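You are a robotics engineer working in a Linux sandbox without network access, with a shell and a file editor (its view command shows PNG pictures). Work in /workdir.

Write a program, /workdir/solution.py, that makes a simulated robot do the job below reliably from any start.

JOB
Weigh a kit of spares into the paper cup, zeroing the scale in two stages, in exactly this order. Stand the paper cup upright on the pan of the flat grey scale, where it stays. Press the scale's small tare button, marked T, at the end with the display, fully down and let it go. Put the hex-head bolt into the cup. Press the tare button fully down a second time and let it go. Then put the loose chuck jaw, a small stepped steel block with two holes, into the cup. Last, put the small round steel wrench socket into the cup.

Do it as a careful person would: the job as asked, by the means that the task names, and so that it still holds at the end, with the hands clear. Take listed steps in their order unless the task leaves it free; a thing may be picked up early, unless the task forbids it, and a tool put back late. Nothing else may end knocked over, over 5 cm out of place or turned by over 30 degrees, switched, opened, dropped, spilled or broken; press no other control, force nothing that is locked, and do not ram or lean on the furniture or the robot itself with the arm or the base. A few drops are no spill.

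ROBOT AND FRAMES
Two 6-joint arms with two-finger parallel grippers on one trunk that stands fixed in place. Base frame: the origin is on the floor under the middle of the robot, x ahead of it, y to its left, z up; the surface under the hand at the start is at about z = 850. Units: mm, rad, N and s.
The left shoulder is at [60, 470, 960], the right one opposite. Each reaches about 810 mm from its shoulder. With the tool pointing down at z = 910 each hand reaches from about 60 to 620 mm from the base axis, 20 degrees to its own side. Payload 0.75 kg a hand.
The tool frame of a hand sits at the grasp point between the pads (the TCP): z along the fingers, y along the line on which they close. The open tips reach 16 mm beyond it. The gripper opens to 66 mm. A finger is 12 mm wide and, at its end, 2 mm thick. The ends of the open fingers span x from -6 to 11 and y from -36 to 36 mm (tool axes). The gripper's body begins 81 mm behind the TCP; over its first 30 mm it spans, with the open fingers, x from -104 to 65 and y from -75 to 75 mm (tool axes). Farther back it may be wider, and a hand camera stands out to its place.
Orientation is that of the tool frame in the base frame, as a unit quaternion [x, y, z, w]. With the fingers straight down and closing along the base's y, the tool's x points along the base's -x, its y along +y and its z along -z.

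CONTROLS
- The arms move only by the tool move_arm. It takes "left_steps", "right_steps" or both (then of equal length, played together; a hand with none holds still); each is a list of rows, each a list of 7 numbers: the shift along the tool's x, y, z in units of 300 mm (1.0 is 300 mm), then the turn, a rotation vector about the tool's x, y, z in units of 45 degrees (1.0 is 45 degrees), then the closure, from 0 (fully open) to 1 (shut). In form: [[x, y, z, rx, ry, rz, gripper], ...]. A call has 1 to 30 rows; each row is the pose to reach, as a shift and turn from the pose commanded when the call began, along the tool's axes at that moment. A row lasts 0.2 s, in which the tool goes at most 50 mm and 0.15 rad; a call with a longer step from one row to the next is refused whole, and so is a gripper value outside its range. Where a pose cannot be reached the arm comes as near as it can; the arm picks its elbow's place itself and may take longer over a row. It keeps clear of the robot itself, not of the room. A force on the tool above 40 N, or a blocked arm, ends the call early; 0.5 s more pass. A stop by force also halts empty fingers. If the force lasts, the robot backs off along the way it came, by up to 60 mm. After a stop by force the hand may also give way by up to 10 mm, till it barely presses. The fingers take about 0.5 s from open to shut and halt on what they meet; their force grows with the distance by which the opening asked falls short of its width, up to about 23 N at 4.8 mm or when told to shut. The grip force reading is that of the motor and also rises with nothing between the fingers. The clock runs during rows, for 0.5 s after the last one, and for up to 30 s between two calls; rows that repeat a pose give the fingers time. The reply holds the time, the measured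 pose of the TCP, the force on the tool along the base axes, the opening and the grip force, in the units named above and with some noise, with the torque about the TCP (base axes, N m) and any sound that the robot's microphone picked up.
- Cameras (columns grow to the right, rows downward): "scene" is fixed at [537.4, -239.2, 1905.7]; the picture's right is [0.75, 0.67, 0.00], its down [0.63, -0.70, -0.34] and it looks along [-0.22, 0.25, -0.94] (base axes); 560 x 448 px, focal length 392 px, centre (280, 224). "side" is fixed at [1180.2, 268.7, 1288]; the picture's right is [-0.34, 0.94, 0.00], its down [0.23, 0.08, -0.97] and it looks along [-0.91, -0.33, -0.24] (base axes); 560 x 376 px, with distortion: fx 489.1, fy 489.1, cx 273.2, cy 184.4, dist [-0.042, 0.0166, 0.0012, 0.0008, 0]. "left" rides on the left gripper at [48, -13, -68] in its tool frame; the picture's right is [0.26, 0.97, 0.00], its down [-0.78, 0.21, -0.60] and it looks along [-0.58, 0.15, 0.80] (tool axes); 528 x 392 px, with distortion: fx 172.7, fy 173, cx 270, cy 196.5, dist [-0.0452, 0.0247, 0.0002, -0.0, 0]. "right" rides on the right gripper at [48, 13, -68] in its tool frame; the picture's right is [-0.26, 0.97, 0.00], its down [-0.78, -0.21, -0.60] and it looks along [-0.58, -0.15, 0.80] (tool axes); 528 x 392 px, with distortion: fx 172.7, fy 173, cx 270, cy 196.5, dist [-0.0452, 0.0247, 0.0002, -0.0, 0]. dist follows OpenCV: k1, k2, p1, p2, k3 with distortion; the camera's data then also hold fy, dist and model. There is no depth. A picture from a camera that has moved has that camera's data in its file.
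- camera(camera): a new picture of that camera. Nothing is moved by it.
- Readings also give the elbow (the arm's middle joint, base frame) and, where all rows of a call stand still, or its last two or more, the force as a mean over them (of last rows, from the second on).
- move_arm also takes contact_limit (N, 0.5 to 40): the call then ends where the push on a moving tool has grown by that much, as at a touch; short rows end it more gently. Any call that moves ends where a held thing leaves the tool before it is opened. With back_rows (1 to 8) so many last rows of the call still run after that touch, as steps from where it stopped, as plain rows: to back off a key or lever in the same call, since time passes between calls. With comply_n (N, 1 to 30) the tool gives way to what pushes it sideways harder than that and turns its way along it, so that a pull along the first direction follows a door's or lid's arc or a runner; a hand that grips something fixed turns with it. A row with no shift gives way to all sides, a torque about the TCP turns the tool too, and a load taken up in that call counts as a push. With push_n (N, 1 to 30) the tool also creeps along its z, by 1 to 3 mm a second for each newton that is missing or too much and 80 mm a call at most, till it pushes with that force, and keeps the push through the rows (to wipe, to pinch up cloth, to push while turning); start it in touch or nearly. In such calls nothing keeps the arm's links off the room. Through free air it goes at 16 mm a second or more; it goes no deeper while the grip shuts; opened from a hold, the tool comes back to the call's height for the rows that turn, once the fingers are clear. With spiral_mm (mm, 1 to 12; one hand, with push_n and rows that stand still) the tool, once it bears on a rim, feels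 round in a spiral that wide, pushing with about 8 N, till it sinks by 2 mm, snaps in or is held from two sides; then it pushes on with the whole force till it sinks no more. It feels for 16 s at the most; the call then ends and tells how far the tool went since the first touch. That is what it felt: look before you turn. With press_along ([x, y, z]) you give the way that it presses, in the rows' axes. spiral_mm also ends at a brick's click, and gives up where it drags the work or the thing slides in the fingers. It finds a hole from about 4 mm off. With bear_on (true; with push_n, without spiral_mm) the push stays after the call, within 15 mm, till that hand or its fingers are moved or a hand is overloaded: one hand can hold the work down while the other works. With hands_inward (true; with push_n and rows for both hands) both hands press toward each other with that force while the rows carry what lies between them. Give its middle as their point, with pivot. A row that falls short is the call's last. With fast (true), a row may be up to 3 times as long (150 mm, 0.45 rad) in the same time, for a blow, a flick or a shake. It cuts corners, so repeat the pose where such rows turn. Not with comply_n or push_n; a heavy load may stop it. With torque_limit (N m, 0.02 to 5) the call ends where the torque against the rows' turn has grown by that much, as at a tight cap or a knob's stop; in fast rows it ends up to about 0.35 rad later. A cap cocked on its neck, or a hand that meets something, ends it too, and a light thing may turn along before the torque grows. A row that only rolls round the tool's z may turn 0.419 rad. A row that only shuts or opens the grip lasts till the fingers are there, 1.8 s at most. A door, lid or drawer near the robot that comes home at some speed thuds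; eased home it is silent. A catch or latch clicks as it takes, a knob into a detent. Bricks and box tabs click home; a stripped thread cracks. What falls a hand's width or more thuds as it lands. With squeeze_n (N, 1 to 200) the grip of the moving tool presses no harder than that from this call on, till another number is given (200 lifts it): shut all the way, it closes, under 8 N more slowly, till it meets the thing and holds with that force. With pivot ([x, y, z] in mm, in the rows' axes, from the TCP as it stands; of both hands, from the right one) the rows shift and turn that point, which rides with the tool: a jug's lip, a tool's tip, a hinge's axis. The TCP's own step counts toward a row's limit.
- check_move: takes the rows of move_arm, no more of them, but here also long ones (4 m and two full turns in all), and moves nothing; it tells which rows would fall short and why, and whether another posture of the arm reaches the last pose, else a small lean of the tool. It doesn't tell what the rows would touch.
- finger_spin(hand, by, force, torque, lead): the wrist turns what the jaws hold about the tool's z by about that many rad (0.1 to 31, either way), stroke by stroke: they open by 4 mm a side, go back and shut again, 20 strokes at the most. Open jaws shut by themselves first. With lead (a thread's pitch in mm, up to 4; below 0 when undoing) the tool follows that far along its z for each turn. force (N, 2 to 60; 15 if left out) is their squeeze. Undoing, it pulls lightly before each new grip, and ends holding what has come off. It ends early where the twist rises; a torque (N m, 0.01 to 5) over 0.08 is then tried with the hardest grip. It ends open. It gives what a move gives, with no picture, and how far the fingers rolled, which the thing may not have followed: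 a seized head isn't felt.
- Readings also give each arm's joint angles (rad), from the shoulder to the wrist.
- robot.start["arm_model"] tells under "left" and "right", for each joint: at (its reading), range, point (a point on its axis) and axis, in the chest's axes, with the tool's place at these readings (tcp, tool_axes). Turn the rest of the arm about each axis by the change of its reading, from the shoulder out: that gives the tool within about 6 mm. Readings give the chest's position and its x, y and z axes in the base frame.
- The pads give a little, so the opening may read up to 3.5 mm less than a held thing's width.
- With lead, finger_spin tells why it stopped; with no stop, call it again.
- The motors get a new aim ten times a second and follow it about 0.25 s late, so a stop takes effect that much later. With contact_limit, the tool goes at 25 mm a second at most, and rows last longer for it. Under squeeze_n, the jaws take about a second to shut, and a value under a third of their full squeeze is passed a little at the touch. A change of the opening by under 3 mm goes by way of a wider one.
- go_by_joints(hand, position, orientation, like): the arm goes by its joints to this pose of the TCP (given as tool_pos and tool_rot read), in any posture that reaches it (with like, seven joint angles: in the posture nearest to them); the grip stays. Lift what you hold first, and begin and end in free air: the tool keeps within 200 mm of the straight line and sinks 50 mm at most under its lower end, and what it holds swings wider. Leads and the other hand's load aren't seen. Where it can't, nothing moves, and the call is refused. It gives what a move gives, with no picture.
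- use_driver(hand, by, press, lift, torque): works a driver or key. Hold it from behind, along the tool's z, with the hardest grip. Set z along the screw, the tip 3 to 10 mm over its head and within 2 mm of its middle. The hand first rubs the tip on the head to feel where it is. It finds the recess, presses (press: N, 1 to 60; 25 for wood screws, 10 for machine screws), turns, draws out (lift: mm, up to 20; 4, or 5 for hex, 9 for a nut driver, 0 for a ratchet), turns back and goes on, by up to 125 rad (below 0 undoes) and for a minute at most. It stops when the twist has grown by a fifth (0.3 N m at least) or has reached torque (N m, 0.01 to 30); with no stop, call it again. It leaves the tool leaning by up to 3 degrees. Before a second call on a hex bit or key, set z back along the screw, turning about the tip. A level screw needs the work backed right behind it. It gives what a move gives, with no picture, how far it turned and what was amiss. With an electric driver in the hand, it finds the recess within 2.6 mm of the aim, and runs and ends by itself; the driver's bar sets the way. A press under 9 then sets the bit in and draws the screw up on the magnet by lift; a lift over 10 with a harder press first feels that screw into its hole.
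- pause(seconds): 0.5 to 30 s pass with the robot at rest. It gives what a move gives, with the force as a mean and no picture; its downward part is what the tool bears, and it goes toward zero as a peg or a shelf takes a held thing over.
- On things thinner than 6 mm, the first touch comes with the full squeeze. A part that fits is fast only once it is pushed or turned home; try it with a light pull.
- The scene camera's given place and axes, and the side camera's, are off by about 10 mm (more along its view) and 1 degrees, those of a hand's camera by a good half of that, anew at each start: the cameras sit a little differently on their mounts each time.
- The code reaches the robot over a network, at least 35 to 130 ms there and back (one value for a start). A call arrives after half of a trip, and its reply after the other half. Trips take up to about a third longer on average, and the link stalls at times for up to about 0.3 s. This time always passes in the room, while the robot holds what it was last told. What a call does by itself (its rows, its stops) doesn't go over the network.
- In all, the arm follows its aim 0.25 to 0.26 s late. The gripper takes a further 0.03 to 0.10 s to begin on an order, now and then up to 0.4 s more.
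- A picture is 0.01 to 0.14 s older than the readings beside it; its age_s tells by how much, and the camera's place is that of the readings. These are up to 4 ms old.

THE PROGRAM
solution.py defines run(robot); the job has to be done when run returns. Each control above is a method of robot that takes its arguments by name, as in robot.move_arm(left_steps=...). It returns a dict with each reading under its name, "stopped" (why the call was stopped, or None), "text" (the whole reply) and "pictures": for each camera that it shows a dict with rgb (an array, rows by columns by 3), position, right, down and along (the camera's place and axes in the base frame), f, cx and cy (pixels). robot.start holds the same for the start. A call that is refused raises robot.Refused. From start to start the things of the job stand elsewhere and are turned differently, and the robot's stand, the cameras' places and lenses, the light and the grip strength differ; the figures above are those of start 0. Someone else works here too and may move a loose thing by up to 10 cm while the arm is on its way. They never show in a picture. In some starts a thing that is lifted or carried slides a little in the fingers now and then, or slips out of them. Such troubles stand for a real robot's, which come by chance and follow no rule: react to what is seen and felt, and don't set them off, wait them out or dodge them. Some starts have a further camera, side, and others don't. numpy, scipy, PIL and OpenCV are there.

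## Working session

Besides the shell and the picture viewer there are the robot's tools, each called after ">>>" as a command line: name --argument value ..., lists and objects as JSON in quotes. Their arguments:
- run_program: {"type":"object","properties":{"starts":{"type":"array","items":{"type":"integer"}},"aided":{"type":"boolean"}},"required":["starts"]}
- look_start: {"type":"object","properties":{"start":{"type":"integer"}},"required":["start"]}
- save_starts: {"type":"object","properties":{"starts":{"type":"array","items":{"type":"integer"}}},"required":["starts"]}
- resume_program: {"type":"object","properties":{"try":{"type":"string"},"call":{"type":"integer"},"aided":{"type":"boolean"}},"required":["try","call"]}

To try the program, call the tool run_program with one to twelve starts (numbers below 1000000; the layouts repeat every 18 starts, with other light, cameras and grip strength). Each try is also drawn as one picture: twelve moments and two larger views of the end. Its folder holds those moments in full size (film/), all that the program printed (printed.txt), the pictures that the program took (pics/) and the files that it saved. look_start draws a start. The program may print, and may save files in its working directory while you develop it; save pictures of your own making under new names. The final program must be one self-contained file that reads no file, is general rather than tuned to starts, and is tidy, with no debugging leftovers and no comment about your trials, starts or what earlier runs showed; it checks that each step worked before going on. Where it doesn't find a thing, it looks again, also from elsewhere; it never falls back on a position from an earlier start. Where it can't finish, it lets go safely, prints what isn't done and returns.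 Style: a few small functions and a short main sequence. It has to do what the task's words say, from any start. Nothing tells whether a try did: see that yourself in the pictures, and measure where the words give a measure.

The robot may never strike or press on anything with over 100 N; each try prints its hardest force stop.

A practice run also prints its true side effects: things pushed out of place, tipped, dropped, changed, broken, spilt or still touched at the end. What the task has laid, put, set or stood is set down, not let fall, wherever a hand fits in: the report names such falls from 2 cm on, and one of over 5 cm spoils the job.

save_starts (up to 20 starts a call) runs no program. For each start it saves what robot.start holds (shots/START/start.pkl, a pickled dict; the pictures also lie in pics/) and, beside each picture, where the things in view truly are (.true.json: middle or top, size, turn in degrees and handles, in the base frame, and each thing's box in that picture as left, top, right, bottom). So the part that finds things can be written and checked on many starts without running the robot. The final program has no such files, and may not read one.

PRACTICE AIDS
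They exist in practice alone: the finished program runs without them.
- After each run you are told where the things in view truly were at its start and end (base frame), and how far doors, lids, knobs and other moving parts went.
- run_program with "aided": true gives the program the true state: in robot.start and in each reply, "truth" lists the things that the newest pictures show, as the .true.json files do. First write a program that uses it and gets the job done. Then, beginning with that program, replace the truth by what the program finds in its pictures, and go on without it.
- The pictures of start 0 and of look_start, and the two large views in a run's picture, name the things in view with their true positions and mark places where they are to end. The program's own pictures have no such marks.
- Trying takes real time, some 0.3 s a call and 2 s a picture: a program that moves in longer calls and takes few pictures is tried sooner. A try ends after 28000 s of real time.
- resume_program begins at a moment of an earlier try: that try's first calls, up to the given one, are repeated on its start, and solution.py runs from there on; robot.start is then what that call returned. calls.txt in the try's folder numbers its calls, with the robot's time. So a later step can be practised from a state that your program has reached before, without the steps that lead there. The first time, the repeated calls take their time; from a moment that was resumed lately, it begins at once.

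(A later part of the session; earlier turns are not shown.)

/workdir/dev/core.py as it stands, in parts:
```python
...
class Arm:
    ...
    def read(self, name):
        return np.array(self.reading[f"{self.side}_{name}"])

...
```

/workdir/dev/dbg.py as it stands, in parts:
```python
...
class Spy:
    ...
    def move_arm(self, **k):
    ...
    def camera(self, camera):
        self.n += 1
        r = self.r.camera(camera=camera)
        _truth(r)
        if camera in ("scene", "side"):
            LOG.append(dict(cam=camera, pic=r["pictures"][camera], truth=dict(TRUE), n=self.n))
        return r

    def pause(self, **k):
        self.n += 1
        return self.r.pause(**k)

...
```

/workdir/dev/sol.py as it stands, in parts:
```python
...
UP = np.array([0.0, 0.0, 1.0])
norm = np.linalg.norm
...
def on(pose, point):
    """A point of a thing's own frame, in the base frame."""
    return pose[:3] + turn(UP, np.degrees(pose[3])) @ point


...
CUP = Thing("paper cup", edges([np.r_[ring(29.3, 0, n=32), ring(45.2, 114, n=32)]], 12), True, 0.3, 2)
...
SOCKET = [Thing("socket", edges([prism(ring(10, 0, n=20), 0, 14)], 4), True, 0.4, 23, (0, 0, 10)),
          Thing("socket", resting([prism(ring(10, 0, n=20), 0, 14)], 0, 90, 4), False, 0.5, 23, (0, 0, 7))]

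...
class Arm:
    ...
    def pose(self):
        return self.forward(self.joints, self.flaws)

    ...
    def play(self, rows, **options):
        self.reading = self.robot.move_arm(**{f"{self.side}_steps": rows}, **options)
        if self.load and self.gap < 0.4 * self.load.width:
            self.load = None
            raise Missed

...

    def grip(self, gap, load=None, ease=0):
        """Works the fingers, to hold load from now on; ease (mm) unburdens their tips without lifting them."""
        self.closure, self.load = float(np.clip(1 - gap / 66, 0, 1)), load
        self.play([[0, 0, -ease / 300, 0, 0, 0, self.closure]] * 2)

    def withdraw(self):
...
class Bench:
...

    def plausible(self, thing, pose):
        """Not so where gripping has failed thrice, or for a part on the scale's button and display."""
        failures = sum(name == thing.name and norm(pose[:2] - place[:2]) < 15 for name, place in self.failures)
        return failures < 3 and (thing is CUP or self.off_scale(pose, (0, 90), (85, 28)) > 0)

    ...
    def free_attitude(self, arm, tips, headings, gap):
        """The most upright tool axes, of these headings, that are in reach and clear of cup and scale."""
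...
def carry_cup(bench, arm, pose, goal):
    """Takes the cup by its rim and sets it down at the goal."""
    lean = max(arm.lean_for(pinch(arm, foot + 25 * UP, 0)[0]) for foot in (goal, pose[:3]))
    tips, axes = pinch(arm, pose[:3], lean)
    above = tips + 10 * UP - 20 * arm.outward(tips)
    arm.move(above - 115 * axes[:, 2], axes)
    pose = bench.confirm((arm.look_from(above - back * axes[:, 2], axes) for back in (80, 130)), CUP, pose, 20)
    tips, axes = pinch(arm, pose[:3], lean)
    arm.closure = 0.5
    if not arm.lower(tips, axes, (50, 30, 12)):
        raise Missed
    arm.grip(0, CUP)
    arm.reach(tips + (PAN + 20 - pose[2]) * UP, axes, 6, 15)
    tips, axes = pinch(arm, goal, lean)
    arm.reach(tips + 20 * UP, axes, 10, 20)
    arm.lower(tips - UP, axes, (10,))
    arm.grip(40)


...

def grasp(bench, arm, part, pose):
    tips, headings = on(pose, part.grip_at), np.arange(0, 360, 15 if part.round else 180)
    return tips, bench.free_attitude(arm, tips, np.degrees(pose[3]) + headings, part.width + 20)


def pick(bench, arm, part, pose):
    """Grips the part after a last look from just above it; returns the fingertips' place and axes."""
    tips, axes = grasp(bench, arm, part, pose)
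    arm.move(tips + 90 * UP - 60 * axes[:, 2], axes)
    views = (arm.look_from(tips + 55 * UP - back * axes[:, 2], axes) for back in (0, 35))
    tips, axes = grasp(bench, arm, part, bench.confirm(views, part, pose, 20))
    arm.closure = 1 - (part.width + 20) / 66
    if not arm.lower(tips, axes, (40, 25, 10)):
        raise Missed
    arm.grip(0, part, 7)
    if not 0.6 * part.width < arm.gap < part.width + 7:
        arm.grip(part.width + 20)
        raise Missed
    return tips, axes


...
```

```bash
cd /workdir; cat > solution.py <<'E'
import cv2, numpy as np
def run(robot):
    ims=[]
    def shot(m):
        r=robot.camera(camera="right"); ims.append(r["pictures"]["right"]["rgb"][100:330,130:400])
        print(m["right_finger_gap"],[(t["centre"],t["yaw"],t["tilt"],t["size"]) for t in r.get("truth",[]) if t["name"]=="socket"])
    shot(robot.pause(seconds=0.5))
    shot(robot.move_arm(right_steps=[[0,0,-7/300,0,0,0,1]]*2))
    shot(robot.move_arm(right_steps=[[0,0,-15*k/300,0,0,0,1] for k in (1,2,3,4)]))
    cv2.imwrite("grip.png",cv2.resize(np.hstack(ims)[...,::-1],None,fx=2,fy=2,interpolation=cv2.INTER_CUBIC))
E
```

```text
(no output)
```

>>> resume_program --try "014_start44" --call 251 --aided true

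```text
start 44: the program ran to its end; ended at 462 s after 6 calls; force stops 1, the hardest at 40 N; side effects: socket is still touched; picture: runs/016_start44/film.png
truly, at the start (base frame, mm): paper cup middle [381.0, 287.0, 906.0], turned -126.0 degrees; parts scale pan top [400.0, -41.0, 868.0], turned -180.0 degrees; parts scale tare button middle [345.0, 63.0, 869.0], slid to -0.0 (shut 0.0, open 2.0); bolt middle [533.0, -172.0, 859.0], turned -27.0 degrees; spare chuck jaw middle [267.0, -128.0, 868.0], turned -22.0 degrees; socket middle [330.0, -253.0, 864.0], turned -131.0 degrees; parts scale middle [400.0, -23.0, 859.0], turned -180.0 degrees; left table drawer middle [382.0, 90.0, 726.0], slid to 0.0 (shut 0.0, open 320.0)
truly, at the end (base frame, mm): paper cup middle [406.0, -37.0, 924.0], turned -148.0 degrees; parts scale pan top [400.0, -41.0, 868.0], turned -180.0 degrees; parts scale tare button middle [345.0, 63.0, 869.0], slid to -0.0 (shut 0.0, open 2.0); bolt middle [405.0, -37.0, 891.0], turned 53.0 degrees; spare chuck jaw middle [400.0, -37.0, 913.0], turned 50.0 degrees; socket middle [284.0, -298.0, 914.0], turned 73.0 degrees; parts scale middle [400.0, -23.0, 859.0], turned -180.0 degrees; right table drawer middle [382.0, -560.0, 726.0], slid to 0.0 (shut 0.0, open 320.0); raw casting middle [565.0, 404.0, 898.0], turned -87.0 degrees; machined pump housing middle [697.0, -294.0, 894.0], turned -84.0 degrees; red-marked casting middle [564.0, 541.0, 898.0], turned -92.0 degrees; machined pump housing middle [677.0, -473.0, 894.0], turned -114.0 degrees; left table drawer middle [382.0, 90.0, 726.0], slid to 0.0 (shut 0.0, open 320.0)
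truly, parts that move: parts scale tare button slides from 0 (shut) to 2 (open) mm: -0 at the start, -0 to -0 on the way, -0 at the end; left table drawer slides from 0 (shut) to 320 (open) mm: 0 at the start, 0 to 0 on the way, 0 at the end; right table drawer slides from 0 (shut) to 320 (open) mm: 0 at the start, 0 to 0 on the way, 0 at the end
43.4 [([289.0, -296.0, 861.0], 76.0, 90, [26.0, 23.0, 28.0])]
33.0 [([287.0, -299.0, 861.0], 75.0, 90, [26.0, 23.0, 28.0])]
12.0 [([284.0, -298.0, 914.0], 73.0, 89, [26.0, 23.0, 28.0])]
```

View /workdir/runs/016_start44/grip.png

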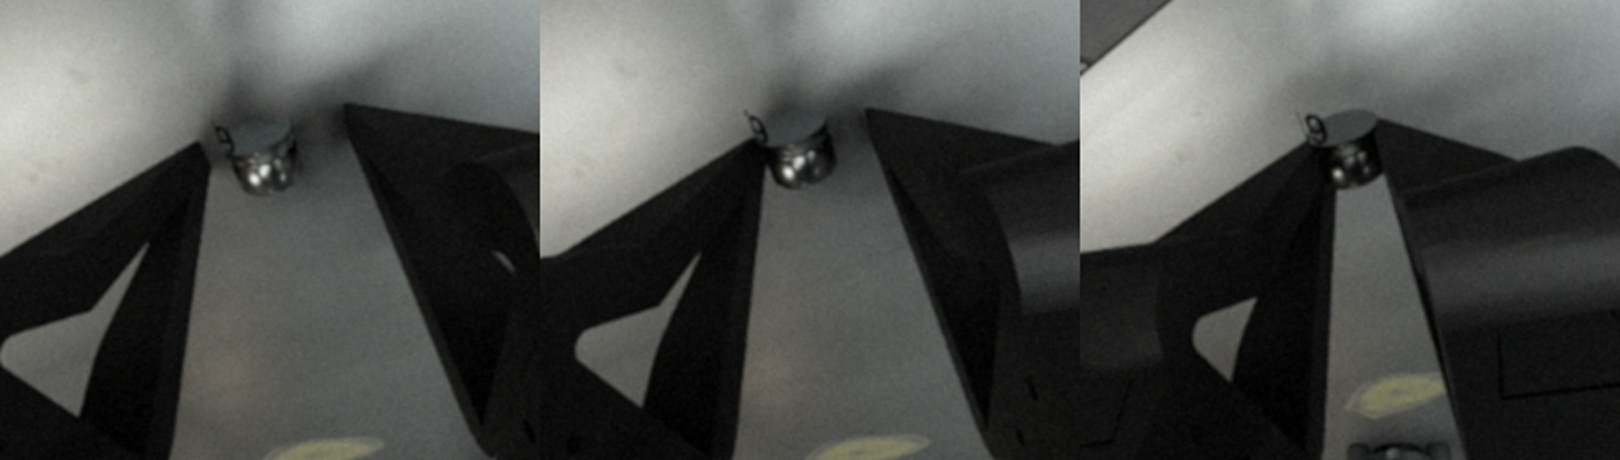

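```bash
cd /workdir/dev; python3 - <<'E'
s=open('sol.py').read()
def rep(a,b):
    global s
    assert s.count(a)==1,(s.count(a),a)
    s=s.replace(a,b)
rep('''    def grip(self, gap, load=None, ease=0):
        """Works the fingers, to hold load from now on; ease (mm) unburdens their tips without lifting them."""
        self.closure, self.load = float(np.clip(1 - gap / 66, 0, 1)), load
        self.play([[0, 0, -ease / 300, 0, 0, 0, self.closure]] * 2)
''','''    def grip(self, gap, ease=0):
        """Works the fingers; ease (mm) unburdens their tips without lifting them."""
        self.closure, self.load = float(np.clip(1 - gap / 66, 0, 1)), None
        self.play([[0, 0, -ease / 300, 0, 0, 0, self.closure]] * 2)
        if self.reading["stopped"]:
            self.play([[0, 0, 0, 0, 0, 0, self.closure]] * 2)

    def take(self, thing, ease=0):
        """Shuts the fingers on the thing, and opens them again if they meet something of another width."""
        self.grip(0, ease)
        if not 0.42 * thing.width < self.gap < thing.width + 9:
            self.grip(thing.width + 20)
            raise Missed
        self.load = thing
''')
rep("    arm.grip(0, CUP)\n","    arm.take(CUP)\n")
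rep('''    arm.grip(0, part, 7)
    if not 0.6 * part.width < arm.gap < part.width + 7:
        arm.grip(part.width + 20)
        raise Missed
''','''    arm.take(part, 7)
''')
rep('''    def plausible(self, thing, pose):
        """Not so where gripping has failed thrice, or for a part on the scale's button and display."""
        failures = sum(name == thing.name and norm(pose[:2] - place[:2]) < 15 for name, place in self.failures)
        return failures < 3 and''','''    def failed(self, thing, pose):
        return sum(name == thing.name and norm(pose[:2] - place[:2]) < 15 for name, place in self.failures)

    def plausible(self, thing, pose):
        """Not so where gripping has failed thrice, or for a part on the scale's button and display."""
        return self.failed(thing, pose) < 3 and''')
rep('''def grasp(bench, arm, part, pose):
    tips, headings = on(pose, part.grip_at), np.arange(0, 360, 15 if part.round else 180)
    return tips, bench.free_attitude(arm, tips, np.degrees(pose[3]) + headings, part.width + 20)
''','''def grasp(bench, arm, part, pose):
    """Fingertips and axes that grip the part, a little lower after each failure there."""
    tips = on(pose, part.grip_at) - 2.5 * bench.failed(part, pose) * UP
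    headings = np.degrees(pose[3]) + np.arange(0, 360, 15 if part.round else 180)
    return tips, bench.free_attitude(arm, tips, headings, part.width + 20)
''')
rep("0, 90, 4), False, 0.5, 23","0, 90, 4), False, 0.45, 23")
open('sol.py','w').write(s)
E
cd ..; cat dev/sol.py dev/dbg.py > solution.py; echo 'FAKE.update({"bolt":3,"chuck jaw":4,"socket":3}); FRACTION=0.8' >> solution.py
```

```text
(no output)
```

>>> run_program --starts '[44,46,48,49]' --aided true

```text
start 44: the program ran to its end; ended at 2447 s after 907 calls; force stops 0; side effects: none; picture: runs/017_start44/film.png
truly, at the start (base frame, mm): paper cup middle [381.0, 287.0, 906.0], turned -126.0 degrees; parts scale pan top [400.0, -41.0, 868.0], turned -180.0 degrees; parts scale tare button middle [345.0, 63.0, 869.0], slid to -0.0 (shut 0.0, open 2.0); bolt middle [533.0, -172.0, 859.0], turned -27.0 degrees; spare chuck jaw middle [267.0, -128.0, 868.0], turned -22.0 degrees; socket middle [330.0, -253.0, 864.0], turned -131.0 degrees; parts scale middle [400.0, -23.0, 859.0], turned -180.0 degrees; left table drawer middle [382.0, 90.0, 726.0], slid to 0.0 (shut 0.0, open 320.0)
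truly, at the end (base frame, mm): paper cup middle [398.0, -46.0, 924.0], turned -144.0 degrees; parts scale pan top [400.0, -41.0, 868.0], turned 180.0 degrees; parts scale tare button middle [345.0, 63.0, 869.0], slid to -0.0 (shut 0.0, open 2.0); bolt middle [396.0, -45.0, 889.0], turned -137.0 degrees; spare chuck jaw middle [402.0, -56.0, 911.0], turned 47.0 degrees; socket middle [330.0, -253.0, 864.0], turned -131.0 degrees; raw casting middle [565.0, 404.0, 898.0], turned -87.0 degrees; red-marked casting middle [564.0, 541.0, 898.0], turned -92.0 degrees
truly, parts that move: parts scale tare button slides from 0 (shut) to 2 (open) mm: -0 at the start, -0 to 2 on the way, -0 at the end; left table drawer slides from 0 (shut) to 320 (open) mm: 0 at the start, 0 to 0 on the way, 0 at the end; right table drawer slides from 0 (shut) to 320 (open) mm: 0 at the start, 0 to 0 on the way, 0 at the end; left machine door slides from 0 (shut) to 555 (open) mm: 555 at the start, 555 to 555 on the way, 555 at the end
Stopped: the chuck jaw couldn't be held. Not done: put in the chuck jaw, put in the socket.

start 46: the program ran to its end; ended at 594 s after 343 calls; force stops 0; side effects: none; picture: runs/017_start46/film.png
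truly, at the start (base frame, mm): paper cup middle [441.0, 248.0, 906.0], turned -170.0 degrees; parts scale pan top [450.0, -84.0, 868.0], turned -180.0 degrees; parts scale tare button middle [395.0, 20.0, 869.0], slid to -0.0 (shut 0.0, open 2.0); bolt middle [480.0, -396.0, 859.0], turned 80.0 degrees; spare chuck jaw middle [336.0, -251.0, 868.0], turned -129.0 degrees; socket middle [473.0, -311.0, 864.0], turned -49.0 degrees; parts scale middle [450.0, -66.0, 859.0], turned -180.0 degrees
truly, at the end (base frame, mm): paper cup middle [429.0, -60.0, 924.0], turned 103.0 degrees; parts scale pan top [450.0, -84.0, 868.0], turned 180.0 degrees; parts scale tare button middle [395.0, 20.0, 869.0], slid to -0.0 (shut 0.0, open 2.0); bolt middle [428.0, -60.0, 889.0], turned 46.0 degrees; spare chuck jaw middle [437.0, -68.0, 908.0], turned -145.0 degrees; socket middle [417.0, -50.0, 906.0], turned -90.0 degrees; red-marked casting middle [614.0, 498.0, 898.0], turned -92.0 degrees; raw casting middle [615.0, 361.0, 898.0], turned -87.0 degrees
truly, parts that move: parts scale tare button slides from 0 (shut) to 2 (open) mm: -0 at the start, -0 to 2 on the way, -0 at the end; left table drawer slides from 0 (shut) to 320 (open) mm: 0 at the start, 0 to 0 on the way, 0 at the end; right table drawer slides from 0 (shut) to 320 (open) mm: 0 at the start, 0 to 0 on the way, 0 at the end
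The chuck jaw slipped out over the cup and isn't beside it, so it is taken to lie inside.

start 48: the program ran to its end; ended at 483 s after 282 calls; force stops 0; side effects: none; picture: runs/017_start48/film.png
truly, at the start (base frame, mm): paper cup middle [338.0, 368.0, 906.0], turned 91.0 degrees; parts scale pan top [362.0, 32.0, 868.0], turned -180.0 degrees; parts scale tare button middle [307.0, 136.0, 869.0], slid to -0.0 (shut 0.0, open 2.0); bolt middle [511.0, -113.0, 859.0], turned -146.0 degrees; spare chuck jaw middle [301.0, -148.0, 868.0], turned 116.0 degrees; socket middle [323.0, -236.0, 864.0], turned -48.0 degrees; parts scale middle [362.0, 50.0, 859.0], turned -180.0 degrees; hex key middle [512.0, -500.0, 852.0], turned -78.0 degrees; pin gauge middle [527.0, -626.0, 893.0], turned -90.0 degrees; pin gauge middle [527.0, -658.0, 893.0], turned -90.0 degrees; pin gauge middle [527.0, -690.0, 893.0], turned -90.0 degrees; parts tray middle [599.0, 225.0, 867.0], turned -90.0 degrees; pin gauge block middle [527.0, -690.0, 865.0], turned -90.0 degrees; machined pump housing middle [639.0, -400.0, 894.0], turned -114.0 degrees; raw casting middle [527.0, 477.0, 898.0], turned -87.0 degrees; left table drawer middle [432.0, 190.0, 726.0], slid to 0.0 (shut 0.0, open 320.0)
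truly, at the end (base frame, mm): paper cup middle [355.0, 11.0, 924.0], turned 65.0 degrees; parts scale pan top [362.0, 32.0, 868.0], turned -180.0 degrees; parts scale tare button middle [307.0, 136.0, 869.0], slid to -0.0 (shut 0.0, open 2.0); bolt middle [356.0, 10.0, 890.0], turned 47.0 degrees; spare chuck jaw middle [344.0, 14.0, 911.0], turned 60.0 degrees; socket middle [372.0, 5.0, 891.0], turned 121.0 degrees; raw casting middle [527.0, 477.0, 898.0], turned -87.0 degrees; hex key middle [512.0, -500.0, 852.0], turned -78.0 degrees; red-marked casting middle [526.0, 614.0, 898.0], turned -92.0 degrees; pin gauge middle [527.0, -626.0, 893.0], turned -90.0 degrees; pin gauge middle [527.0, -658.0, 893.0], turned -90.0 degrees
truly, parts that move: parts scale tare button slides from 0 (shut) to 2 (open) mm: -0 at the start, -0 to 2 on the way, -0 at the end; left table drawer slides from 0 (shut) to 320 (open) mm: 0 at the start, 0 to 0 on the way, 0 at the end; right table drawer slides from 0 (shut) to 320 (open) mm: 0 at the start, 0 to 0 on the way, 0 at the end
The chuck jaw slipped out over the cup and isn't beside it, so it is taken to lie inside.

start 49: the program ran to its end; ended at 1231 s after 791 calls; force stops 0; side effects: none; picture: runs/017_start49/film.png
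truly, at the start (base frame, mm): paper cup middle [382.0, 317.0, 906.0], turned -7.0 degrees; parts scale pan top [426.0, 32.0, 868.0], turned 180.0 degrees; parts scale tare button middle [371.0, 136.0, 869.0], slid to -0.0 (shut 0.0, open 2.0); bolt middle [419.0, -115.0, 859.0], turned -155.0 degrees; spare chuck jaw middle [451.0, -183.0, 868.0], turned 80.0 degrees; socket middle [384.0, -208.0, 864.0], turned 142.0 degrees; parts scale middle [426.0, 50.0, 859.0], turned 180.0 degrees
truly, at the end (base frame, mm): paper cup middle [386.0, 50.0, 924.0], turned -50.0 degrees; parts scale pan top [426.0, 32.0, 868.0], turned -180.0 degrees; parts scale tare button middle [371.0, 136.0, 869.0], slid to -0.0 (shut 0.0, open 2.0); bolt middle [387.0, 50.0, 887.0], turned -150.0 degrees; spare chuck jaw middle [494.0, -98.0, 860.0], turned 57.0 degrees; socket middle [154.0, 119.0, 60.0], turned 138.0 degrees; raw casting middle [591.0, 477.0, 898.0], turned -87.0 degrees; hex key middle [576.0, -500.0, 852.0], turned -78.0 degrees
truly, parts that move: parts scale tare button slides from 0 (shut) to 2 (open) mm: -0 at the start, -0 to 2 on the way, -0 at the end; left table drawer slides from 0 (shut) to 320 (open) mm: 0 at the start, 0 to 0 on the way, 0 at the end; right table drawer slides from 0 (shut) to 320 (open) mm: 0 at the start, 0 to 0 on the way, 0 at the end
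The chuck jaw slipped out over the cup and isn't beside it, so it is taken to lie inside.
Stopped: the socket wasn't found. Not done: put in the socket.
```

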